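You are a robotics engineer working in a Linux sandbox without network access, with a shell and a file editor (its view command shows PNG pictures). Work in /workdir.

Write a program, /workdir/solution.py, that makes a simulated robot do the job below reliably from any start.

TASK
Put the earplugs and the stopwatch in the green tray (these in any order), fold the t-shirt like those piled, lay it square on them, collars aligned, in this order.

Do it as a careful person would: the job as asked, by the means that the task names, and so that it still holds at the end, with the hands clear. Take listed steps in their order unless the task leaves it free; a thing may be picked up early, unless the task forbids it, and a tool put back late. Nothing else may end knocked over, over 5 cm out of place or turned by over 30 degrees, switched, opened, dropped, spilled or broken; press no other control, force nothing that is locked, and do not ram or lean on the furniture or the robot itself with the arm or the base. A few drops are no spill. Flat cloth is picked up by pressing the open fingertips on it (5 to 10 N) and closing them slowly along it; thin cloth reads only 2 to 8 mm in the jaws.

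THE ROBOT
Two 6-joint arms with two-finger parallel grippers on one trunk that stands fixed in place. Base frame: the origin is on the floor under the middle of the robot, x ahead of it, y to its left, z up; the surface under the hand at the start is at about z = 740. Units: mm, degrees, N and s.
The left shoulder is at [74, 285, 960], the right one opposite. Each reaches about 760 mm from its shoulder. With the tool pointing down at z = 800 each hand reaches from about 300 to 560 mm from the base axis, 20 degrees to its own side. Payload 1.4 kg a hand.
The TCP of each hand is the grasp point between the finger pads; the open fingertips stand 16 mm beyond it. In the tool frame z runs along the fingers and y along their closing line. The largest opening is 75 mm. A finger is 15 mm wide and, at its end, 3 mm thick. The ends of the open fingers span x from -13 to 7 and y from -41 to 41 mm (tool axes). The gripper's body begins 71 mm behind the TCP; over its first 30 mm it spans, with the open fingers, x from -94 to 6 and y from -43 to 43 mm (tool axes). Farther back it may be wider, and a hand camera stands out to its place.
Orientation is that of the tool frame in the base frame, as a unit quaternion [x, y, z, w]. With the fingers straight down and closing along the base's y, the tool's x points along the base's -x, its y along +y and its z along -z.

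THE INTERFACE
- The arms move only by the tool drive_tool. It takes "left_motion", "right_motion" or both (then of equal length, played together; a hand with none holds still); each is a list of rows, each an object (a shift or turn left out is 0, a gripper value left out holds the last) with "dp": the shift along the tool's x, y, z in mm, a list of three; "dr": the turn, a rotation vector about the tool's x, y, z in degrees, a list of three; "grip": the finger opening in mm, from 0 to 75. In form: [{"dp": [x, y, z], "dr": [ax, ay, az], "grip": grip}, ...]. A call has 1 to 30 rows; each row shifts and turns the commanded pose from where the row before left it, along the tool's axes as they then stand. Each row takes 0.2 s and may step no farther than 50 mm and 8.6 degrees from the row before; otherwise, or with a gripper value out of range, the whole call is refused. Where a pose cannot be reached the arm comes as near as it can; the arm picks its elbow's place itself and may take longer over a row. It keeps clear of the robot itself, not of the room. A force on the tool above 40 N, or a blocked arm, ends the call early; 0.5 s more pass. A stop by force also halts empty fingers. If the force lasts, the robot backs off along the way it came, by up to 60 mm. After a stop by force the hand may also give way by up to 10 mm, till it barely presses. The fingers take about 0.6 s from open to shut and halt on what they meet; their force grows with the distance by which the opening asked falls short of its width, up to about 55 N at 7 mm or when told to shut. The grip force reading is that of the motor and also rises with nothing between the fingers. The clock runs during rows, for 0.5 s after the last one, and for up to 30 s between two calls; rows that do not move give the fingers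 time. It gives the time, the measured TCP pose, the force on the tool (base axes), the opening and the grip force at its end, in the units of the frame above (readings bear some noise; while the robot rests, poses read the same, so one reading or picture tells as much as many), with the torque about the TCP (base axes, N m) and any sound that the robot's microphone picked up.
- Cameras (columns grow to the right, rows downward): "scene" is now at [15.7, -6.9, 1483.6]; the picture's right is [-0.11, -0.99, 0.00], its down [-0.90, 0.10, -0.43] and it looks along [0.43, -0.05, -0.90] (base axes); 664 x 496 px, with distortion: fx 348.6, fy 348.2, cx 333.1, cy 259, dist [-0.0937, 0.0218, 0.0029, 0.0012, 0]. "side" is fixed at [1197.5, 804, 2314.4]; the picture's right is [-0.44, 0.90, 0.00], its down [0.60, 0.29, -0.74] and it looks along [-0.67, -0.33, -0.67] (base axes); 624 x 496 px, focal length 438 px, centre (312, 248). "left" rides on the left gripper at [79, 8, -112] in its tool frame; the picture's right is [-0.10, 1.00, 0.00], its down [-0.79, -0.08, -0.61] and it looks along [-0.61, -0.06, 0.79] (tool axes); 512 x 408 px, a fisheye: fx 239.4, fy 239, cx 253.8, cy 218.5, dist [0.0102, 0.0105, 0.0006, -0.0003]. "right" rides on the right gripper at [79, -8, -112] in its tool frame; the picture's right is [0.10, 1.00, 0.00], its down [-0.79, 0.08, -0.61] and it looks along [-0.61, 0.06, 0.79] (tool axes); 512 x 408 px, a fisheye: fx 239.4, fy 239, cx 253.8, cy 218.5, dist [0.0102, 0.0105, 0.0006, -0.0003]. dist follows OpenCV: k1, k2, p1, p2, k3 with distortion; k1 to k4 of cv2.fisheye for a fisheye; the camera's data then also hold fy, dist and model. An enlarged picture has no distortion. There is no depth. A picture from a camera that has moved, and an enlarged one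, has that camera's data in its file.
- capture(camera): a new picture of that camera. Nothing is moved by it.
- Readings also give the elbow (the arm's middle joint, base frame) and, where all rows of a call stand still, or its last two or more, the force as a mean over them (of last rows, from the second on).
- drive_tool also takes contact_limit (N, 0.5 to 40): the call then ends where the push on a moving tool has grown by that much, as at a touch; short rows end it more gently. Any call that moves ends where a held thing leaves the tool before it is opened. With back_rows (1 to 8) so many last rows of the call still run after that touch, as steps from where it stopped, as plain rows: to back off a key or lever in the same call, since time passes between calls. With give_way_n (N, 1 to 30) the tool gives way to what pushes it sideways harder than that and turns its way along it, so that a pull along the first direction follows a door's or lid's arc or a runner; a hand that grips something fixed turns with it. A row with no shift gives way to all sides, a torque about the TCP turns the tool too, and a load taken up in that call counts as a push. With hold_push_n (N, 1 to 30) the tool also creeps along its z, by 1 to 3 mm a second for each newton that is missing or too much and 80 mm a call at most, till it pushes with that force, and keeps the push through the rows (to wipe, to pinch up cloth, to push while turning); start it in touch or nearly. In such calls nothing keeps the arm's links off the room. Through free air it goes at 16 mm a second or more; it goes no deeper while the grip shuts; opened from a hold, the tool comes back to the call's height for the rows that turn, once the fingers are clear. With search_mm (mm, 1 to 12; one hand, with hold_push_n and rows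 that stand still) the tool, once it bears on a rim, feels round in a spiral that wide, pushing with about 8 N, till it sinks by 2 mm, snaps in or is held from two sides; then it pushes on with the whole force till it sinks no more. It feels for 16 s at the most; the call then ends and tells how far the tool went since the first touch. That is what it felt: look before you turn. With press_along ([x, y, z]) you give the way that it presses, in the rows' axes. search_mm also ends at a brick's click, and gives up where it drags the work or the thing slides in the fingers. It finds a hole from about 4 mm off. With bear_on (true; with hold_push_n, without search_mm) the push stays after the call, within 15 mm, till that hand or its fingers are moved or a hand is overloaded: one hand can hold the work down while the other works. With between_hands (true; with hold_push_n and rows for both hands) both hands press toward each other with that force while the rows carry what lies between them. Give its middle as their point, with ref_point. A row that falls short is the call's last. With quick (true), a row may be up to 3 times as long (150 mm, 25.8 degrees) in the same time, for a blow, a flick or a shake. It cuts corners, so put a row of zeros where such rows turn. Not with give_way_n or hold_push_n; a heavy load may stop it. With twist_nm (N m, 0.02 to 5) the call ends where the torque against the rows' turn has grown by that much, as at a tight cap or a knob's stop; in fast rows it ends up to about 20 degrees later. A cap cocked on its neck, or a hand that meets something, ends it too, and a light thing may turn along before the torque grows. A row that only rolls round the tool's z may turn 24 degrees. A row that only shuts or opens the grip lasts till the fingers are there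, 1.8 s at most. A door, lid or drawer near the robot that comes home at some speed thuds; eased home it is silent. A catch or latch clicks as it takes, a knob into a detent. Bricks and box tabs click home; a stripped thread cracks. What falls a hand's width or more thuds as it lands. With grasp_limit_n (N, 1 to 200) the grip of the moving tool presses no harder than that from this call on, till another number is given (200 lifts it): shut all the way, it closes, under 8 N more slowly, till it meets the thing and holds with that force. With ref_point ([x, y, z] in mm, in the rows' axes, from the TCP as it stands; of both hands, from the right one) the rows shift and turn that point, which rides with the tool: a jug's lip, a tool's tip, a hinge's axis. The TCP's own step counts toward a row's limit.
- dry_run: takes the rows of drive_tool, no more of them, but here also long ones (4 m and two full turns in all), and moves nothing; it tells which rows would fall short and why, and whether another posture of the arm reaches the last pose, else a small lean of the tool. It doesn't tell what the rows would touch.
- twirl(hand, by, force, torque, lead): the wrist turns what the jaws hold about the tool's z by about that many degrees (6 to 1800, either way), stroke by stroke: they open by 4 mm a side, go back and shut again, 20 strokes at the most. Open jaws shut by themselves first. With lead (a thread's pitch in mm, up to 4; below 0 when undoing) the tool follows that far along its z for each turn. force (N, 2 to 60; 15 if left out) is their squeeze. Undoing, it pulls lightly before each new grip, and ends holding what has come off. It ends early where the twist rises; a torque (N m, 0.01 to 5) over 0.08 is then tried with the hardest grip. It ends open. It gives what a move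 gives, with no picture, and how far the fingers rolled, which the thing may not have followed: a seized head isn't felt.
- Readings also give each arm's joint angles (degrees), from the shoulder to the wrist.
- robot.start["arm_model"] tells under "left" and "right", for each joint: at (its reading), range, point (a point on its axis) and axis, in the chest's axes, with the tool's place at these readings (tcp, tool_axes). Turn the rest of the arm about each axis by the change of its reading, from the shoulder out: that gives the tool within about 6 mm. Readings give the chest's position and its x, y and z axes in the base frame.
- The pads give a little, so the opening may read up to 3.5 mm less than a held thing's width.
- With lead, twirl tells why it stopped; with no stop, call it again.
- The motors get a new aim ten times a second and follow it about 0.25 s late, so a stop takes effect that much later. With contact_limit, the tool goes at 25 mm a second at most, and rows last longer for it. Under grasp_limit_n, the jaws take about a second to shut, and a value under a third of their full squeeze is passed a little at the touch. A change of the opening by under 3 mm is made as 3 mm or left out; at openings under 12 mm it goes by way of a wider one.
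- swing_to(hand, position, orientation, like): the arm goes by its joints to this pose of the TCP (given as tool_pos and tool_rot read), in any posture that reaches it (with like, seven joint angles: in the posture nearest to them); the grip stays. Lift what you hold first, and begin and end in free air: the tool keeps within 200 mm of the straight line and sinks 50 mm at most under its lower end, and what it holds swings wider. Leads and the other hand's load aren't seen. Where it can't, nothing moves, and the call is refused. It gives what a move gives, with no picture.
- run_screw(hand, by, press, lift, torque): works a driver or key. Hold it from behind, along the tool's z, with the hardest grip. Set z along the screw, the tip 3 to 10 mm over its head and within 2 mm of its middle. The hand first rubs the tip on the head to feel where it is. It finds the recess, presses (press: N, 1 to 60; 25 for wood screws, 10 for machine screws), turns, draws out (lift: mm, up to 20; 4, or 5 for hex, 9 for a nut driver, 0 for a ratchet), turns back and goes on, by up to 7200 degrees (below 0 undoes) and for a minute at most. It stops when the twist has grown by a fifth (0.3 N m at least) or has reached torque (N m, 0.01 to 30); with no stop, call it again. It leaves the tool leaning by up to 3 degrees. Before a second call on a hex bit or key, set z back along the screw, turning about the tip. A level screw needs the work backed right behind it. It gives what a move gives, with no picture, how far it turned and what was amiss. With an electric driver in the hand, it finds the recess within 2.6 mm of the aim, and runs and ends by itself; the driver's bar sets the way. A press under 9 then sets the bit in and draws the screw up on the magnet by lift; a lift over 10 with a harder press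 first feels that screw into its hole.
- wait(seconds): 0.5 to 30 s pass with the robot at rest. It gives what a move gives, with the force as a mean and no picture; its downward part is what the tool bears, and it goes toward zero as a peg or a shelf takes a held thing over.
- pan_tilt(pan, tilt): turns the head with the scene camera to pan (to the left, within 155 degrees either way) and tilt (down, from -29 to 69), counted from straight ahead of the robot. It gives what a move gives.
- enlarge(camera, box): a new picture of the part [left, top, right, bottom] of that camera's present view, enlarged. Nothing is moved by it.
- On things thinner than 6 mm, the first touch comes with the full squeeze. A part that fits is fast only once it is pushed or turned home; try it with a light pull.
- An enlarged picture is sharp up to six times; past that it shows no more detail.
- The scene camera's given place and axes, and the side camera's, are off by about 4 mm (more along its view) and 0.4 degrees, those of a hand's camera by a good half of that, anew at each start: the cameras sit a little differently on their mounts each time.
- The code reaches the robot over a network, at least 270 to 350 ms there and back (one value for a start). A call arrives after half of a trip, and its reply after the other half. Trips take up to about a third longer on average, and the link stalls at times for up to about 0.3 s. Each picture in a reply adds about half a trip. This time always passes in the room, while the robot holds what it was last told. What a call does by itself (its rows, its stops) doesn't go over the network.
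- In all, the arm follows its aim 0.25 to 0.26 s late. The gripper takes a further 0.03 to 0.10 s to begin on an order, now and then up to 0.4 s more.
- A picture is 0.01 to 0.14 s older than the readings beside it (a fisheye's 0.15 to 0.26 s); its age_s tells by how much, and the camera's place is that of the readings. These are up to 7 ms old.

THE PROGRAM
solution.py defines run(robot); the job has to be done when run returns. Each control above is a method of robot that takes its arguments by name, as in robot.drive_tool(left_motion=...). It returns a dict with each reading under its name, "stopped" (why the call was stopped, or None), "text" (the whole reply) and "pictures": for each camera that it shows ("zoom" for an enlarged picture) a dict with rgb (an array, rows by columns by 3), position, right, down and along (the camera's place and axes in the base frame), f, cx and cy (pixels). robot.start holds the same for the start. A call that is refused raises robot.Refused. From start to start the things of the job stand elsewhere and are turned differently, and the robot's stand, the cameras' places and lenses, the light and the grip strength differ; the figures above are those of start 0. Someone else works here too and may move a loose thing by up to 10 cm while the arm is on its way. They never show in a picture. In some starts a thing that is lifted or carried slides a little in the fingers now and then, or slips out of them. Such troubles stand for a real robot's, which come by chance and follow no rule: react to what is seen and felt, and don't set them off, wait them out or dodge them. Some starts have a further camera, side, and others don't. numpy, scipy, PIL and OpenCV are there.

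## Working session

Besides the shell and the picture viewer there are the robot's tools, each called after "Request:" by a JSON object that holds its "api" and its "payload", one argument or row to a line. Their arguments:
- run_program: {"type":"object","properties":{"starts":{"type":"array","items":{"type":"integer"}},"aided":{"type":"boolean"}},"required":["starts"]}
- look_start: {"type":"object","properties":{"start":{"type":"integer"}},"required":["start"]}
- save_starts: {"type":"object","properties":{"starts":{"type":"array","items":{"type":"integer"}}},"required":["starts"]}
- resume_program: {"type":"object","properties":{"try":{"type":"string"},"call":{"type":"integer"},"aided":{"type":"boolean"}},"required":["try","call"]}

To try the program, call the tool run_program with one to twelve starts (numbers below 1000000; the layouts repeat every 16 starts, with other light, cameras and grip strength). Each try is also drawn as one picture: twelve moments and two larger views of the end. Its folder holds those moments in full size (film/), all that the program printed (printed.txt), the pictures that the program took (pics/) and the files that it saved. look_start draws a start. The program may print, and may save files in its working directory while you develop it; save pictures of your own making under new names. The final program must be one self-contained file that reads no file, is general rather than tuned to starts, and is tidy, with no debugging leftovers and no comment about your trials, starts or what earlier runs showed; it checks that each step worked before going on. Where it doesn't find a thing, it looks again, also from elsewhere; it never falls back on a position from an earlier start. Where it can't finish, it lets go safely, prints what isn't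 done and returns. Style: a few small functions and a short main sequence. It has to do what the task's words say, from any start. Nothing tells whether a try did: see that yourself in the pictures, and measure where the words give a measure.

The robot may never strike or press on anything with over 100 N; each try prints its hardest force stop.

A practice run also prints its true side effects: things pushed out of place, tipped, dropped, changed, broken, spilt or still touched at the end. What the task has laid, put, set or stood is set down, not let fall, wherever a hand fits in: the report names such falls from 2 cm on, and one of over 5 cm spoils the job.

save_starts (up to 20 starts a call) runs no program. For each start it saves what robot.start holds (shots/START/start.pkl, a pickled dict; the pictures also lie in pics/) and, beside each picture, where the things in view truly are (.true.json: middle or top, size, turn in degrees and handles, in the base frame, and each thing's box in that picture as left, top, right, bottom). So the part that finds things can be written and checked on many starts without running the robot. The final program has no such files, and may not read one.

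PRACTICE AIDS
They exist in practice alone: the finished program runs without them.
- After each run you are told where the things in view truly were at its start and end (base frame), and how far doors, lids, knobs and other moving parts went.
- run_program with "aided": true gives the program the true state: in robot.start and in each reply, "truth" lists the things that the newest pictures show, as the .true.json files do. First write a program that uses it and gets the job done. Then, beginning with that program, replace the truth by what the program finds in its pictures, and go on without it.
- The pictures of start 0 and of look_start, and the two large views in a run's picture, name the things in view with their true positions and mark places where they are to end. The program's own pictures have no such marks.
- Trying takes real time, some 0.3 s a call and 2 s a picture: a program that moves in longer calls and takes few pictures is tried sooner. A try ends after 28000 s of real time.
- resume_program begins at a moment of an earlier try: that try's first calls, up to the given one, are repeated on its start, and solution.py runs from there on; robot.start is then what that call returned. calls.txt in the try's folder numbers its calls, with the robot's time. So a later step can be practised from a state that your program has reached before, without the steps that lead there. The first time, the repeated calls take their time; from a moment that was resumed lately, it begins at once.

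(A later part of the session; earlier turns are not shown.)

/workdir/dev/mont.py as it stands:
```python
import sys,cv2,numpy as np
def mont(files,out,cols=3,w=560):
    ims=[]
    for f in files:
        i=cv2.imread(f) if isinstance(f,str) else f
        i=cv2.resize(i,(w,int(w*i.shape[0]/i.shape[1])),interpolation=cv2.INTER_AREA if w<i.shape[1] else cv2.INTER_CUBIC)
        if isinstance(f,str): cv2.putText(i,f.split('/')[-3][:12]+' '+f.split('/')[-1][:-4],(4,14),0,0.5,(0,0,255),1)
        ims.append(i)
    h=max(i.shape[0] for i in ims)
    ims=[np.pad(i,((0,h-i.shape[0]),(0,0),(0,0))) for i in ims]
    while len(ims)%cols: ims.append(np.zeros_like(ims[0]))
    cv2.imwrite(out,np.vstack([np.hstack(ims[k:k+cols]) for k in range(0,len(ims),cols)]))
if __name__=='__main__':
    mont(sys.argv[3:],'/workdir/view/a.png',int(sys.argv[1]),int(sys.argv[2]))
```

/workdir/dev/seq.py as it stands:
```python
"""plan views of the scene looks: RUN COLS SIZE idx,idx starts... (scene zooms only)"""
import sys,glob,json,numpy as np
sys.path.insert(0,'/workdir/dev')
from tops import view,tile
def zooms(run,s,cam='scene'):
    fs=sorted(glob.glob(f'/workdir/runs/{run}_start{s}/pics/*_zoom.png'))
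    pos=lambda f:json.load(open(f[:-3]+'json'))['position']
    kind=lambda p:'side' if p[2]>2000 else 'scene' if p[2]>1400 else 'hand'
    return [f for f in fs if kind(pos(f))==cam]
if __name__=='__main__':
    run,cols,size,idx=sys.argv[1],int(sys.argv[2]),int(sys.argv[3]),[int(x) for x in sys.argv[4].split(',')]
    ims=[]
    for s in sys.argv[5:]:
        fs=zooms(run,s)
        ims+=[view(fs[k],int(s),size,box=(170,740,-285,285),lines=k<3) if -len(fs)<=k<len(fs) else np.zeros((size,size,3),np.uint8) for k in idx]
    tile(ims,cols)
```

Request:
{"api": "run_program", "payload": {
  "starts": [0,4,9,2,7,3,13,12,6,5,15,11],
  "aided": true
}}

```text
start 0: the program ran to its end; ended at 217 s after 108 calls; force stops 1, the hardest at 40 N; side effects: none; picture: runs/014_start0/film.png
truly, at the start (base frame, mm): earplugs middle [576.0, -532.0, 762.0], turned -110.0 degrees; odds tray top [505.0, 320.0, 744.0], turned 0.0 degrees; stopwatch middle [500.0, -392.0, 750.0], turned 13.0 degrees; blue t-shirt middle [444.0, -70.0, 742.0], its own corners (two of the hem, then the upper outer ends) [[191.0, -261.0, 742.0], [178.0, 103.0, 742.0], [561.0, 209.0, 743.0], [580.0, -340.0, 743.0]], the middle of its top edge [668.0, -62.0, 742.0], 100% lying open; folded blue t-shirt middle [303.0, -453.0, 771.0], turned -89.0 degrees; folded blue t-shirt middle [312.0, -460.0, 750.0], turned -91.0 degrees; green tray middle [505.0, 320.0, 757.0], turned 0.0 degrees
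truly, at the end (base frame, mm): earplugs middle [576.0, -532.0, 762.0], turned -110.0 degrees; odds tray top [505.0, 320.0, 744.0], turned 0.0 degrees; stopwatch middle [500.0, -392.0, 750.0], turned 13.0 degrees; blue t-shirt middle [278.0, -409.0, 790.0], its own corners (two of the hem, then the upper outer ends) [[389.0, -341.0, 771.0], [292.0, -307.0, 750.0], [289.0, -524.0, 792.0], [314.0, -372.0, 799.0]], the middle of its top edge [406.0, -420.0, 783.0], 33% lying open; folded blue t-shirt middle [303.0, -453.0, 771.0], turned -89.0 degrees; folded blue t-shirt middle [312.0, -460.0, 750.0], turned -91.0 degrees; green tray middle [505.0, 320.0, 757.0], turned 0.0 degrees; plug-on coil middle [162.0, -1010.0, 753.0], turned -90.0 degrees
du=10 down=38 ang=55 yaw=0.65 arch=0.95 iron=45
gap 4.4 
line 112 9 gap 4.1 
line 108 -1 strip 213 -0.6 1.6 top 680 off -9 gap 3.0 3.2 hem 281 283 y-106 l24 t-109 y107 l24 t108 end l y-106 l24 t-109 0 -9 -1 2.8 | 
packet 386.0 -78.0 -6 243.0 246.0 0.93 REG 0.24 s+2 gap 4.4 
packet 345.0 -71.0 -19 235.0 248.0 0.89 T0 B38 F5 REG 0.52 s-12 s-8 gap 6.7 4.6 z 73 5 56 
packet 341.0 -70.0 -15 233.0 266.0 0.88 T4 B52 F5 s-14 s-16 gap 9.2 5.3 z 92 5 48 
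packet 344.0 -55.0 -11 233.0 270.0 0.87 T8 B38 F9 REG 0.38 s-10 s-4 STOP press stopped in row 4 (right hand): the force on the tool passed its limit at 40 N (the readings are from after the stop); the commanded pose is now the measured one []
gap 7.1 3.9 z 226 10 199 over y-23 l62 t-105 6.9 | y1 l11 t24 3.9 | end l y-3 l57 t-59 -11 -7 17 6.9 |

start 4: the program ran to its end; ended at 217 s after 107 calls; force stops 0; side effects: none; picture: runs/014_start4/film.png
truly, at the start (base frame, mm): earplugs middle [573.0, -492.0, 762.0], turned 88.0 degrees; odds tray top [505.0, 370.0, 744.0], turned 0.0 degrees; stopwatch middle [549.0, -407.0, 750.0], turned 6.0 degrees; blue t-shirt middle [444.0, -20.0, 742.0], its own corners (two of the hem, then the upper outer ends) [[191.0, -211.0, 742.0], [178.0, 153.0, 742.0], [561.0, 259.0, 743.0], [580.0, -290.0, 743.0]], the middle of its top edge [668.0, -12.0, 742.0], 100% lying open; folded blue t-shirt middle [306.0, -377.0, 771.0], turned -85.0 degrees; folded blue t-shirt middle [320.0, -381.0, 750.0], turned -87.0 degrees
truly, at the end (base frame, mm): earplugs middle [573.0, -492.0, 762.0], turned 88.0 degrees; odds tray top [505.0, 370.0, 744.0], turned 0.0 degrees; stopwatch middle [549.0, -407.0, 750.0], turned 6.0 degrees; blue t-shirt middle [269.0, -367.0, 791.0], its own corners (two of the hem, then the upper outer ends) [[370.0, -277.0, 783.0], [281.0, -286.0, 783.0], [317.0, -489.0, 767.0], [313.0, -264.0, 810.0]], the middle of its top edge [409.0, -388.0, 783.0], 35% lying open; folded blue t-shirt middle [306.0, -377.0, 771.0], turned -85.0 degrees; folded blue t-shirt middle [320.0, -381.0, 750.0], turned -87.0 degrees; green tray middle [505.0, 370.0, 757.0], turned 0.0 degrees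; plug-on coil middle [162.0, -960.0, 753.0], turned -90.0 degrees; plug-on coil middle [162.0, -1015.0, 753.0], turned -82.0 degrees
du=10 down=38 ang=70 yaw=0.65 arch=0.95 iron=25
gap 4.4 
line 112 2 gap 2.0 end r y17 l25 t26 -3 -2 1 1.9 | 
line 104 16 strip 215 1.4 3.7 top 686 off -4 gap 3.2 3.7 hem 302 301 y-108 l23 t-108 y112 l23 t110 
packet 410.0 -27.0 1 230.0 256.0 0.94 REG 0.49 s+2 gap 4.1 
packet 322.0 -25.0 -20 222.0 250.0 0.92 T4 B38 F5 REG 0.56 REG 0.37 s-8 s+6 gap 9.0 4.1 z 76 5 62 
packet 325.0 -21.0 -18 224.0 259.0 0.93 T8 B52 F5 REG 0.53 s-0 s-2 gap 8.7 6.6 z 80 5 44 
packet 325.0 -20.0 -18 223.0 263.0 0.92 T0 B38 F9 REG 0.57 s-4 s+2 gap 8.8 4.4 z 216 11 182 over y-10 l46 t-86 8.3 | y4 l11 t39 4.4 | end l y3 l51 t-55 -10 -5 8 8.3 |

start 9: the program ran to its end; ended at 214 s after 107 calls; force stops 1, the hardest at 40 N; side effects: none; picture: runs/014_start9/film.png
truly, at the start (base frame, mm): earplugs middle [708.0, -242.0, 762.0], turned -101.0 degrees; odds tray top [505.0, 470.0, 744.0], turned 0.0 degrees; stopwatch middle [533.0, -452.0, 750.0], turned 119.0 degrees; blue t-shirt middle [444.0, 80.0, 742.0], its own corners (two of the hem, then the upper outer ends) [[191.0, -111.0, 742.0], [178.0, 253.0, 742.0], [561.0, 359.0, 743.0], [580.0, -190.0, 743.0]], the middle of its top edge [668.0, 88.0, 742.0], 100% lying open; folded blue t-shirt middle [307.0, -261.0, 771.0], turned -84.0 degrees; folded blue t-shirt middle [321.0, -264.0, 750.0], turned -87.0 degrees; plug-on coil middle [162.0, -860.0, 753.0], turned -90.0 degrees
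truly, at the end (base frame, mm): earplugs middle [708.0, -242.0, 762.0], turned -101.0 degrees; odds tray top [505.0, 470.0, 744.0], turned 0.0 degrees; stopwatch middle [533.0, -452.0, 750.0], turned 119.0 degrees; blue t-shirt middle [281.0, -272.0, 793.0], its own corners (two of the hem, then the upper outer ends) [[321.0, -299.0, 791.0], [378.0, -360.0, 801.0], [303.0, -325.0, 806.0], [315.0, -97.0, 741.0]], the middle of its top edge [390.0, -254.0, 789.0], 33% lying open; plug-on coil middle [162.0, -860.0, 753.0], turned -90.0 degrees; green tray middle [505.0, 470.0, 757.0], turned 0.0 degrees; plug-on coil middle [162.0, -915.0, 753.0], turned -82.0 degrees; folded blue t-shirt middle [307.0, -261.0, 771.0], turned -84.0 degrees; folded blue t-shirt middle [321.0, -264.0, 750.0], turned -87.0 degrees; plug-on coil middle [162.0, -973.0, 753.0], turned -96.0 degrees
du=10 down=38 ang=55 yaw=0.95 arch=0.95 iron=25
gap 2.9 
line 105 9 gap 3.6 
line 98 1 strip 202 0.1 2.3 top 673 off 3 REG 0.56 gap 2.5 3.4 hem 293 293 y-131 l20 t-108 y138 l22 t110 
packet 391.0 69.0 10 240.0 251.0 0.85 REG 0.5 s+4 l e -6 -16 -12 at -9 3 -16 | gap 4.0 
packet 314.0 117.0 -3 223.0 255.0 0.83 T8 B38 F5 REG 0.45 s+6 s-10 gap 6.9 8.0 z 5 85 47 
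packet 320.0 114.0 -6 226.0 270.0 0.89 T0 B52 F5 REG 0.52 s-4 s-6 r e -1 -12 -1 at 5 1 -2 | gap 4.8 8.4 z 5 93 36 
packet 320.0 101.0 -10 229.0 287.0 0.87 T4 B38 F9 s+0 s-4 STOP press stopped in row 4 (left hand): the force on the tool passed its limit at 40 N (the readings are from after the stop); the commanded pose is now the measured one []
gap 4.0 7.1 z 0 227 165 over y6 l35 t-67 3.8 | y5 l11 t32 7.1 | end l y7 l47 t-51 -3 8 -10 3.8 | end r y5 l29 t46 -16 1 -4 7.1 |

start 2: the program ran to its end; ended at 241 s after 118 calls; force stops 1, the hardest at 40 N; side effects: none; picture: runs/014_start2/film.png
truly, at the start (base frame, mm): earplugs middle [679.0, -493.0, 762.0], turned -138.0 degrees; odds tray top [505.0, 320.0, 744.0], turned 0.0 degrees; stopwatch middle [545.0, -482.0, 750.0], turned -63.0 degrees; blue t-shirt middle [444.0, -70.0, 742.0], its own corners (two of the hem, then the upper outer ends) [[191.0, -261.0, 742.0], [178.0, 103.0, 742.0], [561.0, 209.0, 743.0], [580.0, -340.0, 743.0]], the middle of its top edge [668.0, -62.0, 742.0], 100% lying open; folded blue t-shirt middle [316.0, -426.0, 771.0], turned -98.0 degrees; folded blue t-shirt middle [325.0, -442.0, 750.0], turned -101.0 degrees
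truly, at the end (base frame, mm): earplugs middle [679.0, -493.0, 762.0], turned -138.0 degrees; odds tray top [505.0, 320.0, 744.0], turned 0.0 degrees; stopwatch middle [545.0, -482.0, 750.0], turned -63.0 degrees; blue t-shirt middle [285.0, -452.0, 794.0], its own corners (two of the hem, then the upper outer ends) [[324.0, -480.0, 783.0], [375.0, -501.0, 798.0], [301.0, -484.0, 811.0], [334.0, -319.0, 750.0]], the middle of its top edge [408.0, -472.0, 783.0], 32% lying open; folded blue t-shirt middle [316.0, -426.0, 771.0], turned -98.0 degrees; folded blue t-shirt middle [325.0, -442.0, 750.0], turned -101.0 degrees; green tray middle [505.0, 320.0, 757.0], turned 0.0 degrees; plug-on coil middle [162.0, -1010.0, 753.0], turned -90.0 degrees
du=10 down=38 ang=70 yaw=0.95 arch=0.85 iron=45
gap 4.1 
line 108 25 l e -18 -2 8 at 0 -4 9 | gap 3.1 
gap 3.1 
line 109 4 strip 212 3.2 1.5 top 672 off -4 gap 2.0 3.1 hem 289 286 y-147 l22 t-111 y135 l14 t89 end l y-147 l22 t-111 -1 3 -2 1.7 | 
packet 397.0 -83.0 1 237.0 260.0 0.93 REG 0.46 s+6 gap 4.8 
packet 325.0 -82.0 -25 228.0 264.0 0.84 T0 B52 F5 s-6 s+2 gap 6.5 6.5 z 70 70 68 
packet 325.0 -82.0 -24 229.0 281.0 0.86 T4 B38 F5 s+14 s+0 gap 4.8 6.5 z 6 64 61 
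packet 324.0 -87.0 -26 232.0 300.0 0.83 T8 B52 F9 REG 0.56 s+4 s-2 STOP press stopped in row 4 (right hand): the force on the tool passed its limit at 40 N (the readings are from after the stop); the commanded pose is now the measured one []
gap 3.1 7.5 z 0 203 184 over y-15 l49 t-91 2.7 | y-9 l11 t22 7.5 | end r y-9 l30 t31 -10 3 -3 7.1 |

start 7: the program ran to its end; ended at 214 s after 107 calls; force stops 1, the hardest at 40 N; side effects: none; picture: runs/014_start7/film.png
truly, at the start (base frame, mm): earplugs middle [561.0, -399.0, 762.0], turned 136.0 degrees; odds tray top [505.0, 370.0, 744.0], turned 0.0 degrees; stopwatch middle [697.0, -322.0, 750.0], turned 90.0 degrees; blue t-shirt middle [444.0, -20.0, 742.0], its own corners (two of the hem, then the upper outer ends) [[191.0, -211.0, 742.0], [178.0, 153.0, 742.0], [561.0, 259.0, 743.0], [580.0, -290.0, 743.0]], the middle of its top edge [668.0, -12.0, 742.0], 100% lying open; folded blue t-shirt middle [303.0, -379.0, 771.0], turned -80.0 degrees; folded blue t-shirt middle [316.0, -377.0, 750.0], turned -82.0 degrees
truly, at the end (base frame, mm): earplugs middle [561.0, -399.0, 762.0], turned 136.0 degrees; odds tray top [505.0, 370.0, 744.0], turned 0.0 degrees; stopwatch middle [697.0, -322.0, 750.0], turned 90.0 degrees; blue t-shirt middle [282.0, -361.0, 794.0], its own corners (two of the hem, then the upper outer ends) [[367.0, -245.0, 792.0], [412.0, -422.0, 799.0], [262.0, -398.0, 798.0], [318.0, -319.0, 787.0]], the middle of its top edge [398.0, -327.0, 786.0], 30% lying open; folded blue t-shirt middle [303.0, -369.0, 771.0], turned -76.0 degrees; folded blue t-shirt middle [316.0, -368.0, 750.0], turned -79.0 degrees; green tray middle [505.0, 370.0, 757.0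], turned 0.0 degrees; plug-on coil middle [162.0, -960.0, 753.0], turned -90.0 degrees
du=10 down=44 ang=55 yaw=0.65 arch=0.85 iron=45
gap 4.1 
line 111 15 gap 4.1 
line 107 10 strip 224 0.2 2.6 top 680 off 1 gap 3.3 4.1 hem 277 276 y-105 l23 t-109 y108 l23 t109 
packet 386.0 -21.0 0 234.0 248.0 0.96 REG 0.51 s+4 gap 3.0 
packet 331.0 -12.0 -14 232.0 242.0 0.91 T4 B52 F5 s-12 s-4 gap 9.2 8.5 z 84 92 63 
packet 336.0 -20.0 -9 226.0 245.0 0.96 T8 B38 F5 s-8 s-4 STOP press stopped in row 3 (left hand): the force on the tool passed its limit at 40 N (the readings are from after the stop); the commanded pose is now the measured one []
l e 2 1 12 at 4 -3 13 | gap 8.9 7.0 z 75 87 65 
packet 337.0 -17.0 0 232.0 254.0 0.93 T0 B52 F9 REG 0.58 s-0 s-4 gap 8.9 8.5 z 238 258 206 over y-6 l51 t-102 8.1 | y9 l11 t42 8.5 | end l y9 l50 t-49 -10 -2 5 8.1 |

start 3: the program ran to its end; ended at 212 s after 107 calls; force stops 0; side effects: none; picture: runs/014_start3/film.png
truly, at the start (base frame, mm): earplugs middle [624.0, -451.0, 762.0], turned -145.0 degrees; odds tray top [505.0, 470.0, 744.0], turned 0.0 degrees; stopwatch middle [536.0, -267.0, 750.0], turned 127.0 degrees; blue t-shirt middle [444.0, 80.0, 742.0], its own corners (two of the hem, then the upper outer ends) [[191.0, -111.0, 742.0], [178.0, 253.0, 742.0], [561.0, 359.0, 743.0], [580.0, -190.0, 743.0]], the middle of its top edge [668.0, 88.0, 742.0], 100% lying open; folded blue t-shirt middle [308.0, -247.0, 771.0], turned -92.0 degrees; folded blue t-shirt middle [317.0, -258.0, 750.0], turned -95.0 degrees; plug-on coil middle [162.0, -860.0, 753.0], turned -90.0 degrees
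truly, at the end (base frame, mm): earplugs middle [624.0, -451.0, 762.0], turned -145.0 degrees; odds tray top [505.0, 470.0, 744.0], turned 0.0 degrees; stopwatch middle [536.0, -267.0, 750.0], turned 127.0 degrees; blue t-shirt middle [301.0, -244.0, 798.0], its own corners (two of the hem, then the upper outer ends) [[384.0, -170.0, 793.0], [363.0, -320.0, 792.0], [333.0, -259.0, 787.0], [335.0, -193.0, 787.0]], the middle of its top edge [311.0, -251.0, 808.0], 24% lying open; plug-on coil middle [162.0, -860.0, 753.0], turned -90.0 degrees; green tray middle [505.0, 470.0, 757.0], turned 0.0 degrees; plug-on coil middle [162.0, -915.0, 753.0], turned -82.0 degrees; plug-on coil middle [162.0, -973.0, 753.0], turned -96.0 degrees; folded blue t-shirt middle [311.0, -246.0, 771.0], turned -92.0 degrees; folded blue t-shirt middle [320.0, -256.0, 750.0], turned -94.0 degrees
du=10 down=44 ang=70 yaw=0.65 arch=0.85 iron=25
l e -2 -14 -1 at 2 2 -1 | gap 2.7 
line 113 -9 gap 3.1 
line 95 4 strip 202 3.1 1.9 top 675 off -5 REG None gap 3.5 2.7 hem 302 302 y-108 l24 t-109 y113 l25 t106 end l y-108 l24 t-109 -1 -9 0 3.1 | end r y113 l25 t106 5 13 6 2.7 | 
packet 397.0 64.0 -1 200.0 231.0 0.95 REG 0.58 s+2 l e -2 4 -8 at -6 3 -12 | gap 4.3 
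packet 326.0 82.0 -9 206.0 235.0 0.87 T8 B52 F5 REG 0.6 s+2 s-6 gap 12.1 9.0 z 82 77 74 
packet 336.0 85.0 -12 207.0 225.0 0.9 T0 B38 F5 s-8 s-4 gap 8.2 9.0 z 67 73 64 
packet 327.0 81.0 -12 197.0 226.0 0.92 T4 B52 F9 s-8 s-2 gap 11.3 10.1 z 192 190 170 over y-3 l36 t-75 10.9 | y-3 l10 t31 9.8 | end l y-5 l52 t-61 -6 -9 15 10.5 | end r y-4 l29 t37 -15 2 -6 9.8 |

start 13: the program ran to its end; ended at 219 s after 108 calls; force stops 2, the hardest at 40 N; side effects: none; picture: runs/014_start13/film.png
truly, at the start (base frame, mm): earplugs middle [772.0, -371.0, 762.0], turned 26.0 degrees; odds tray top [505.0, 320.0, 744.0], turned 0.0 degrees; stopwatch middle [550.0, -468.0, 750.0], turned -4.0 degrees; blue t-shirt middle [444.0, -70.0, 742.0], its own corners (two of the hem, then the upper outer ends) [[191.0, -261.0, 742.0], [178.0, 103.0, 742.0], [561.0, 209.0, 743.0], [580.0, -340.0, 743.0]], the middle of its top edge [668.0, -62.0, 742.0], 100% lying open; folded blue t-shirt middle [327.0, -453.0, 771.0], turned -91.0 degrees; folded blue t-shirt middle [336.0, -462.0, 750.0], turned -94.0 degrees; green tray middle [505.0, 320.0, 757.0], turned 0.0 degrees
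truly, at the end (base frame, mm): earplugs middle [772.0, -371.0, 762.0], turned 26.0 degrees; odds tray top [505.0, 320.0, 744.0], turned 0.0 degrees; stopwatch middle [550.0, -468.0, 750.0], turned -4.0 degrees; blue t-shirt middle [305.0, -477.0, 792.0], its own corners (two of the hem, then the upper outer ends) [[348.0, -495.0, 783.0], [413.0, -547.0, 786.0], [346.0, -535.0, 803.0], [326.0, -395.0, 782.0]], the middle of its top edge [436.0, -468.0, 783.0], 34% lying open; folded blue t-shirt middle [327.0, -452.0, 771.0], turned -91.0 degrees; folded blue t-shirt middle [337.0, -462.0, 750.0], turned -94.0 degrees; green tray middle [505.0, 320.0, 757.0], turned 0.0 degrees; plug-on coil middle [162.0, -1010.0, 753.0], turned -90.0 degrees
du=14 down=44 ang=55 yaw=0.95 arch=0.95 iron=25
gap 3.6 
line 117 -2 gap 3.6 
line 95 9 strip 204 1.1 1.8 top 675 off -3 gap 2.8 4.0 hem 291 291 y-135 l23 t-110 y133 l18 t103 
packet 396.0 -70.0 0 234.0 252.0 0.92 s+4 gap 3.6 
packet 327.0 -55.0 -16 227.0 241.0 0.86 T0 B38 F9 REG 0.58 s+0 s-4 gap 6.0 4.8 z 6 5 52 
packet 319.0 -52.0 -12 220.0 258.0 0.89 T4 B52 F9 REG 0.58 REG 0.56 s+0 s+4 STOP press stopped in row 4 (left hand): the force on the tool passed its limit at 40 N (the readings are from after the stop); the commanded pose is now the measured one []
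gap 6.4 7.6 z 6 88 52 
packet 316.0 -59.0 -7 227.0 254.0 0.92 T8 B38 F5 REG 0.49 s+8 s+4 STOP press stopped in row 4 (left hand): the force on the tool passed its limit at 40 N (the readings are from after the stop); the commanded pose is now the measured one []
gap 4.0 7.2 z 0 237 181 over y-11 l57 t-98 4.0 | y-2 l12 t27 7.2 |

start 12: the program ran to its end; ended at 216 s after 108 calls; force stops 1, the hardest at 40 N; side effects: none; picture: runs/014_start12/film.png
truly, at the start (base frame, mm): earplugs middle [708.0, -354.0, 762.0], turned -62.0 degrees; odds tray top [505.0, 370.0, 744.0], turned 0.0 degrees; stopwatch middle [534.0, -364.0, 750.0], turned -90.0 degrees; blue t-shirt middle [444.0, -20.0, 742.0], its own corners (two of the hem, then the upper outer ends) [[191.0, -211.0, 742.0], [178.0, 153.0, 742.0], [561.0, 259.0, 743.0], [580.0, -290.0, 743.0]], the middle of its top edge [668.0, -12.0, 742.0], 100% lying open; folded blue t-shirt middle [297.0, -413.0, 771.0], turned -94.0 degrees; folded blue t-shirt middle [306.0, -425.0, 750.0], turned -96.0 degrees; green tray middle [505.0, 370.0, 757.0], turned 0.0 degrees
truly, at the end (base frame, mm): earplugs middle [708.0, -354.0, 762.0], turned -62.0 degrees; odds tray top [505.0, 370.0, 744.0], turned 0.0 degrees; stopwatch middle [534.0, -364.0, 750.0], turned -90.0 degrees; blue t-shirt middle [272.0, -380.0, 792.0], its own corners (two of the hem, then the upper outer ends) [[402.0, -337.0, 783.0], [316.0, -270.0, 742.0], [275.0, -544.0, 741.0], [300.0, -292.0, 788.0]], the middle of its top edge [384.0, -418.0, 783.0], 31% lying open; folded blue t-shirt middle [297.0, -413.0, 771.0], turned -94.0 degrees; folded blue t-shirt middle [306.0, -425.0, 750.0], turned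 -96.0 degrees; green tray middle [505.0, 370.0, 757.0], turned 0.0 degrees; plug-on coil middle [162.0, -960.0, 753.0], turned -90.0 degrees; plug-on coil middle [162.0, -1015.0, 753.0], turned -82.0 degrees
du=14 down=44 ang=70 yaw=0.95 arch=0.95 iron=45
gap 4.1 
line 122 -8 gap 4.1 
line 100 4 strip 212 1.7 1.1 top 677 off -6 r e -2 13 -8 at -4 1 -6 | gap 4.1 3.3 hem 297 296 y-145 l21 t-105 y141 l18 t100 
STOP away stopped in row 7 (left hand): the force on the tool passed its limit at 40 N (the readings are from after the stop); the commanded pose is now the measured one []
packet 410.0 -13.0 2 233.0 254.0 0.93 s+4 gap 4.1 
packet 348.0 -6.0 -21 228.0 258.0 0.89 T4 B38 F9 REG 0.54 s-12 s+2 gap 6.7 4.1 z 77 6 46 
packet 354.0 -6.0 -17 229.0 276.0 0.87 T8 B52 F9 s-6 s+2 gap 7.8 5.2 z 82 6 44 
packet 359.0 5.0 -15 231.0 279.0 0.85 T0 B38 F5 s-12 s+4 gap 5.9 3.7 z 220 15 202 over y-13 l47 t-96 4.8 | y-4 l11 t26 3.7 | end l y-6 l52 t-63 -7 -10 11 4.8 |

start 6: the program ran to its end; ended at 217 s after 107 calls; force stops 0; side effects: none; picture: runs/014_start6/film.png
truly, at the start (base frame, mm): earplugs middle [702.0, -249.0, 762.0], turned -159.0 degrees; odds tray top [505.0, 470.0, 744.0], turned 0.0 degrees; stopwatch middle [543.0, -313.0, 750.0], turned -127.0 degrees; blue t-shirt middle [444.0, 80.0, 742.0], its own corners (two of the hem, then the upper outer ends) [[191.0, -111.0, 742.0], [178.0, 253.0, 742.0], [561.0, 359.0, 743.0], [580.0, -190.0, 743.0]], the middle of its top edge [668.0, 88.0, 742.0], 100% lying open; folded blue t-shirt middle [312.0, -266.0, 771.0], turned -88.0 degrees; folded blue t-shirt middle [322.0, -273.0, 750.0], turned -90.0 degrees
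truly, at the end (base frame, mm): earplugs middle [702.0, -249.0, 762.0], turned -159.0 degrees; odds tray top [505.0, 470.0, 744.0], turned 0.0 degrees; stopwatch middle [543.0, -313.0, 750.0], turned -127.0 degrees; blue t-shirt middle [298.0, -274.0, 794.0], its own corners (two of the hem, then the upper outer ends) [[390.0, -183.0, 788.0], [394.0, -368.0, 783.0], [302.0, -305.0, 786.0], [330.0, -214.0, 793.0]], the middle of its top edge [427.0, -255.0, 783.0], 31% lying open; plug-on coil middle [162.0, -860.0, 753.0], turned -90.0 degrees; green tray middle [505.0, 470.0, 757.0], turned 0.0 degrees; plug-on coil middle [162.0, -915.0, 753.0], turned -82.0 degrees; plug-on coil middle [162.0, -973.0, 753.0], turned -96.0 degrees; folded blue t-shirt middle [313.0, -264.0, 771.0], turned -87.0 degrees; folded blue t-shirt middle [324.0, -270.0, 750.0], turned -90.0 degrees
du=14 down=38 ang=55 yaw=0.65 arch=0.95 iron=45
gap 3.8 
line 111 6 gap 3.4 end r y21 l39 t31 -2 -1 2 1.9 | 
line 99 6 strip 210 0.4 2.2 top 680 off -5 r e 3 12 -1 at -3 0 -8 | gap 3.4 3.4 hem 295 291 y-105 l23 t-110 y108 l23 t108 
packet 380.0 77.0 -3 255.0 233.0 0.88 REG 0.58 s-0 gap 3.8 
packet 335.0 97.0 -12 244.0 230.0 0.88 T8 B38 F9 s-6 s-4 gap 7.6 8.4 z 74 91 74 
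packet 332.0 79.0 -10 243.0 233.0 0.93 T0 B52 F9 REG 0.42 s-8 s+4 gap 8.4 7.6 z 86 93 77 
packet 333.0 69.0 -7 240.0 236.0 0.92 T4 B38 F5 REG 0.33 s-10 s-0 gap 8.0 7.2 z 237 248 233 over y2 l35 t-71 7.2 | y-0 l13 t8 7.2 | end r y1 l30 t41 -10 1 -8 6.8 |

start 5: the program ran to its end; ended at 233 s after 118 calls; force stops 0; side effects: none; picture: runs/014_start5/film.png
truly, at the start (base frame, mm): earplugs middle [577.0, -360.0, 762.0], turned -34.0 degrees; odds tray top [555.0, 370.0, 744.0], turned 0.0 degrees; stopwatch middle [571.0, -466.0, 750.0], turned -107.0 degrees; blue t-shirt middle [494.0, -20.0, 742.0], its own corners (two of the hem, then the upper outer ends) [[241.0, -211.0, 742.0], [228.0, 153.0, 742.0], [611.0, 259.0, 743.0], [630.0, -290.0, 743.0]], the middle of its top edge [718.0, -12.0, 742.0], 100% lying open; folded blue t-shirt middle [360.0, -378.0, 771.0], turned -95.0 degrees; folded blue t-shirt middle [369.0, -391.0, 750.0], turned -98.0 degrees
truly, at the end (base frame, mm): earplugs middle [577.0, -360.0, 762.0], turned -34.0 degrees; odds tray top [555.0, 370.0, 744.0], turned 0.0 degrees; stopwatch middle [571.0, -466.0, 750.0], turned -107.0 degrees; blue t-shirt middle [330.0, -375.0, 797.0], its own corners (two of the hem, then the upper outer ends) [[437.0, -290.0, 785.0], [428.0, -483.0, 792.0], [321.0, -411.0, 786.0], [303.0, -342.0, 787.0]], the middle of its top edge [449.0, -366.0, 786.0], 29% lying open; folded blue t-shirt middle [360.0, -377.0, 771.0], turned -95.0 degrees; folded blue t-shirt middle [369.0, -390.0, 750.0], turned -97.0 degrees; plug-on coil middle [212.0, -960.0, 753.0], turned -90.0 degrees; green tray middle [555.0, 370.0, 757.0], turned 0.0 degrees; plug-on coil middle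 [212.0, -1015.0, 753.0], turned -82.0 degrees
du=14 down=38 ang=70 yaw=0.65 arch=0.85 iron=25
gap 2.9 2.1 end l y3 l4 t-128 6 -9 1 2.7 | 
gap 4.2 
line 107 12 gap 3.1 
line 114 -1 strip 214 -2.4 0.7 top 687 off 1 REG 0.54 gap 4.0 4.8 hem 306 305 y-111 l22 t-111 y109 l23 t109 
packet 402.0 -27.0 0 248.0 242.0 0.94 REG 0.58 s+6 gap 4.0 
packet 312.0 -51.0 -16 231.0 238.0 0.85 T0 B52 F9 s-0 s-2 l e 5 -15 -1 at 1 -1 -2 | gap 7.1 8.6 z 85 102 62 
packet 315.0 -50.0 -17 228.0 235.0 0.93 T4 B38 F9 REG 0.33 s+10 s+0 gap 6.3 8.4 z 85 98 58 
packet 324.0 -53.0 -19 227.0 243.0 0.93 T8 B52 F5 REG 0.49 REG 0.53 s+10 s+2 gap 7.6 8.8 z 228 231 188 over y-6 l39 t-77 7.1 | y-6 l11 t23 8.8 | end r y-6 l30 t32 -11 1 -6 8.6 |

start 15: the program ran to its end; ended at 214 s after 107 calls; force stops 0; side effects: none; picture: runs/014_start15/film.png
truly, at the start (base frame, mm): earplugs middle [689.0, -348.0, 762.0], turned 107.0 degrees; odds tray top [505.0, 470.0, 744.0], turned 0.0 degrees; stopwatch middle [464.0, -489.0, 750.0], turned 71.0 degrees; blue t-shirt middle [444.0, 80.0, 742.0], its own corners (two of the hem, then the upper outer ends) [[191.0, -111.0, 742.0], [178.0, 253.0, 742.0], [561.0, 359.0, 743.0], [580.0, -190.0, 743.0]], the middle of its top edge [668.0, 88.0, 742.0], 100% lying open; folded blue t-shirt middle [335.0, -284.0, 771.0], turned -107.0 degrees; folded blue t-shirt middle [341.0, -295.0, 750.0], turned -110.0 degrees; plug-on coil middle [162.0, -860.0, 753.0], turned -90.0 degrees; plug-on coil middle [162.0, -915.0, 753.0], turned -82.0 degrees
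truly, at the end (base frame, mm): earplugs middle [689.0, -348.0, 762.0], turned 107.0 degrees; odds tray top [505.0, 470.0, 744.0], turned 0.0 degrees; stopwatch middle [464.0, -489.0, 750.0], turned 71.0 degrees; blue t-shirt middle [283.0, -298.0, 793.0], its own corners (two of the hem, then the upper outer ends) [[295.0, -249.0, 791.0], [385.0, -383.0, 787.0], [300.0, -344.0, 800.0], [357.0, -188.0, 750.0]], the middle of its top edge [408.0, -334.0, 783.0], 31% lying open; plug-on coil middle [162.0, -860.0, 753.0], turned -90.0 degrees; green tray middle [505.0, 470.0, 757.0], turned 0.0 degrees; plug-on coil middle [162.0, -915.0, 753.0], turned -82.0 degrees; folded blue t-shirt middle [336.0, -285.0, 771.0], turned -106.0 degrees; folded blue t-shirt middle [343.0, -296.0, 750.0], turned -109.0 degrees; plug-on coil middle [162.0, -973.0, 753.0], turned -96.0 degrees
du=14 down=38 ang=55 yaw=0.95 arch=0.85 iron=25
gap 3.9 
line 107 6 gap 3.9 
line 93 20 strip 207 3.2 4.1 top 687 off 0 gap 2.8 3.9 hem 308 307 y-129 l20 t-105 y140 l21 t111 
packet 415.0 85.0 5 231.0 249.0 0.94 REG 0.43 s+8 gap 3.9 
packet 335.0 102.0 -11 226.0 255.0 0.89 T4 B52 F9 REG 0.46 s+4 s-2 gap 6.4 8.5 z 67 93 58 
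packet 340.0 92.0 -11 226.0 259.0 0.91 T8 B38 F9 REG 0.51 REG 0.45 s+12 s-4 gap 3.9 7.6 z 7 83 42 
packet 342.0 84.0 -13 228.0 284.0 0.86 T0 B52 F5 REG 0.46 s-2 s-0 gap 4.6 8.5 z 0 214 192 over y-16 l35 t-90 4.6 | y-18 l10 t11 8.3 | end r y-19 l29 t25 -18 10 -8 8.3 |

start 11: the program ran to its end; ended at 275 s after 128 calls; force stops 0; side effects: none; picture: runs/014_start11/film.png
truly, at the start (base frame, mm): earplugs middle [555.0, -331.0, 762.0], turned -1.0 degrees; odds tray top [555.0, 470.0, 744.0], turned 0.0 degrees; stopwatch middle [561.0, -462.0, 750.0], turned 17.0 degrees; blue t-shirt middle [494.0, 80.0, 742.0], its own corners (two of the hem, then the upper outer ends) [[241.0, -111.0, 742.0], [228.0, 253.0, 742.0], [611.0, 359.0, 743.0], [630.0, -190.0, 743.0]], the middle of its top edge [718.0, 88.0, 742.0], 100% lying open; folded blue t-shirt middle [347.0, -315.0, 771.0], turned -96.0 degrees; folded blue t-shirt middle [356.0, -328.0, 750.0], turned -98.0 degrees; plug-on coil middle [212.0, -860.0, 753.0], turned -90.0 degrees
truly, at the end (base frame, mm): earplugs middle [555.0, -331.0, 762.0], turned -1.0 degrees; odds tray top [555.0, 470.0, 744.0], turned 0.0 degrees; stopwatch middle [561.0, -462.0, 750.0], turned 17.0 degrees; blue t-shirt middle [319.0, -309.0, 792.0], its own corners (two of the hem, then the upper outer ends) [[423.0, -217.0, 791.0], [401.0, -437.0, 751.0], [315.0, -364.0, 786.0], [361.0, -258.0, 787.0]], the middle of its top edge [445.0, -311.0, 783.0], 33% lying open; plug-on coil middle [212.0, -860.0, 753.0], turned -90.0 degrees; plug-on coil middle [212.0, -915.0, 753.0], turned -82.0 degrees; green tray middle [555.0, 470.0, 757.0], turned 0.0 degrees; folded blue t-shirt middle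 [348.0, -313.0, 771.0], turned -95.0 degrees; folded blue t-shirt middle [357.0, -327.0, 750.0], turned -98.0 degrees; plug-on coil middle [212.0, -973.0, 753.0], turned -96.0 degrees; plug-on coil middle [212.0, -1028.0, 753.0], turned -86.0 degrees
du=14 down=38 ang=70 yaw=0.95 arch=0.85 iron=45
r e 12 -2 2 at 2 1 2 | gap 3.6 3.6 
gap 3.9 
line 109 64 REG 0.54 gap 0.0 end l y4 l17 t-168 -4 4 0 0.0 | 
r e 16 -1 10 at 2 1 2 | gap 3.9 
line 95 7 strip 212 -3.2 2.8 top 687 off 8 r e 12 5 5 at -1 -1 -5 | gap 2.8 3.9 hem 288 287 y-136 l15 t-97 y149 l23 t109 
packet 385.0 81.0 -1 240.0 269.0 0.86 REG 0.39 s-14 gap 3.6 
packet 341.0 83.0 -5 230.0 271.0 0.85 T8 B52 F9 REG 0.55 s-6 s-10 gap 9.5 6.2 z 90 78 74 
packet 339.0 97.0 -5 229.0 267.0 0.88 T0 B38 F9 s-16 s+0 r e 13 0 0 at -2 -2 -2 | gap 8.1 5.9 z 88 86 88 
packet 343.0 103.0 -4 236.0 273.0 0.89 T4 B52 F5 s-16 s-6 gap 7.8 6.2 z 243 237 206 over y-6 l35 t-79 7.6 | y-6 l10 t32 6.2 |
```

```bash
cd /workdir; cat dev/seq2.py dev/piles.py dev/peeks.py dev/hands.py; python dev/piles.py 014 4 400 0 4 9 2 7 3 13 12 6 5 15 11; ls runs/014_start0/pics | head -80
```

```text
"""plan views of scene looks: RUN COLS SIZE idx,idx starts... ; smaller box"""
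import sys,numpy as np
from seq import zooms
from tops import view,tile
run,cols,size,idx=sys.argv[1],int(sys.argv[2]),int(sys.argv[3]),[int(x) for x in sys.argv[4].split(',')]
ims=[]
for s in sys.argv[5:]:
    fs=zooms(run,s)
    ims+=[view(fs[k],int(s),size,box=(170,710,-230,310),lines=False) for k in idx]
tile(ims,cols)
"""plan views of the last zoom at the pile: RUN COLS SIZE starts..."""
import sys,glob,cv2,numpy as np
sys.path.insert(0,'/workdir/dev')
from cam import load,project
from table import things
from tops import tile
def view(f,i,size,z=797):
    p=things(i%16)['pile']; a=np.radians(p['yaw']+90); u=np.array([np.cos(a),np.sin(a)]); v=np.array([-u[1],u[0]]); c=np.array(p['centre'][:2])
    g=np.linspace(190,-190,size); A,B=np.meshgrid(g,g,indexing='ij'); xy=c+A[...,None]*u+B[...,None]*v
    pic=load(f); uv=project(pic,np.dstack([xy,0*A+z])).astype(np.float32)
    im=cv2.remap(pic['rgb'],uv[...,0],uv[...,1],cv2.INTER_CUBIC)[:,:,::-1]
    im=np.clip((im/255.)**.7*280,0,255).astype(np.uint8).copy(); s=size/380
    cv2.rectangle(im,(int(82.5*s),int(68*s)),(int(297.5*s),int(312*s)),(0,0,255),1)
    cv2.putText(im,f.split('/')[-3][4:],(3,12),0,.45,(0,0,200)); return im
if __name__=='__main__':
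    tile([view(sorted(glob.glob(f'/workdir/runs/{sys.argv[1]}_start{s}/pics/*_zoom.png'))[-1],int(s),int(sys.argv[3])) for s in sys.argv[4:]],int(sys.argv[2]))
"""raw zooms: RUN COLS W idx,idx starts..."""
import sys,glob
from mont import mont
run,cols,w,idx=sys.argv[1],int(sys.argv[2]),int(sys.argv[3]),[int(x) for x in sys.argv[4].split(',')]
fs=[]
for s in sys.argv[5:]:
    z=sorted(glob.glob(f'/workdir/runs/{run}_start{s}/pics/*_zoom.png')); fs+=[z[k] for k in idx if -len(z)<=k<len(z)]
mont(fs,'/workdir/view/a.png',cols,w)
"""last hand pictures of a run: RUN COLS W idx,idx starts..."""
import sys,glob,cv2,numpy as np
from mont import mont
run,cols,w,idx=sys.argv[1],int(sys.argv[2]),int(sys.argv[3]),[int(x) for x in sys.argv[4].split(',')]
ims=[]
for s in sys.argv[5:]:
    for k in idx:
        for h in ('left','right'):
            f=sorted(glob.glob(f'/workdir/runs/{run}_start{s}/pics/*_{h}.png'))[k]
            im=cv2.imread(f)[70:370,76:436]; im=np.clip((im/255.)**.7*270,0,255).astype(np.uint8).copy()
            cv2.putText(im,s+' '+f.split('/')[-1][:-4],(4,16),0,.6,(0,0,255),2); ims.append(im)
mont(ims,'/workdir/view/a.png',cols,w)
000_left.json
000_left.png
000_right.json
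000_right.png
000_scene.json
000_scene.png
000_side.json
000_side.png
005_scene.json
005_scene.png
006_zoom.json
006_zoom.png
008_left.json
008_left.png
020_zoom.json
020_zoom.png
022_right.json
022_right.png
034_zoom.json
034_zoom.png
037_left.json
037_left.png
038_right.json
038_right.png
046_zoom.json
046_zoom.png
048_zoom.json
048_zoom.png
051_zoom.json
051_zoom.png
055_zoom.json
055_zoom.png
058_left.json
058_left.png
060_left.json
060_left.png
064_left.json
064_left.png
072_zoom.json
072_zoom.png
074_left.json
074_left.png
075_right.json
075_right.png
078_left.json
078_left.png
079_right.json
079_right.png
082_left.json
082_left.png
083_right.json
083_right.png
087_scene.json
087_scene.png
092_zoom.json
092_zoom.png
094_left.json
094_left.png
095_right.json
095_right.png
098_left.json
098_left.png
099_right.json
099_right.png
102_left.json
102_left.png
103_right.json
103_right.png
107_scene.json
107_scene.png
112_zoom.json
112_zoom.png
114_left.json
114_left.png
115_right.json
115_right.png
117_left.json
117_left.png
118_right.json
118_right.png
```

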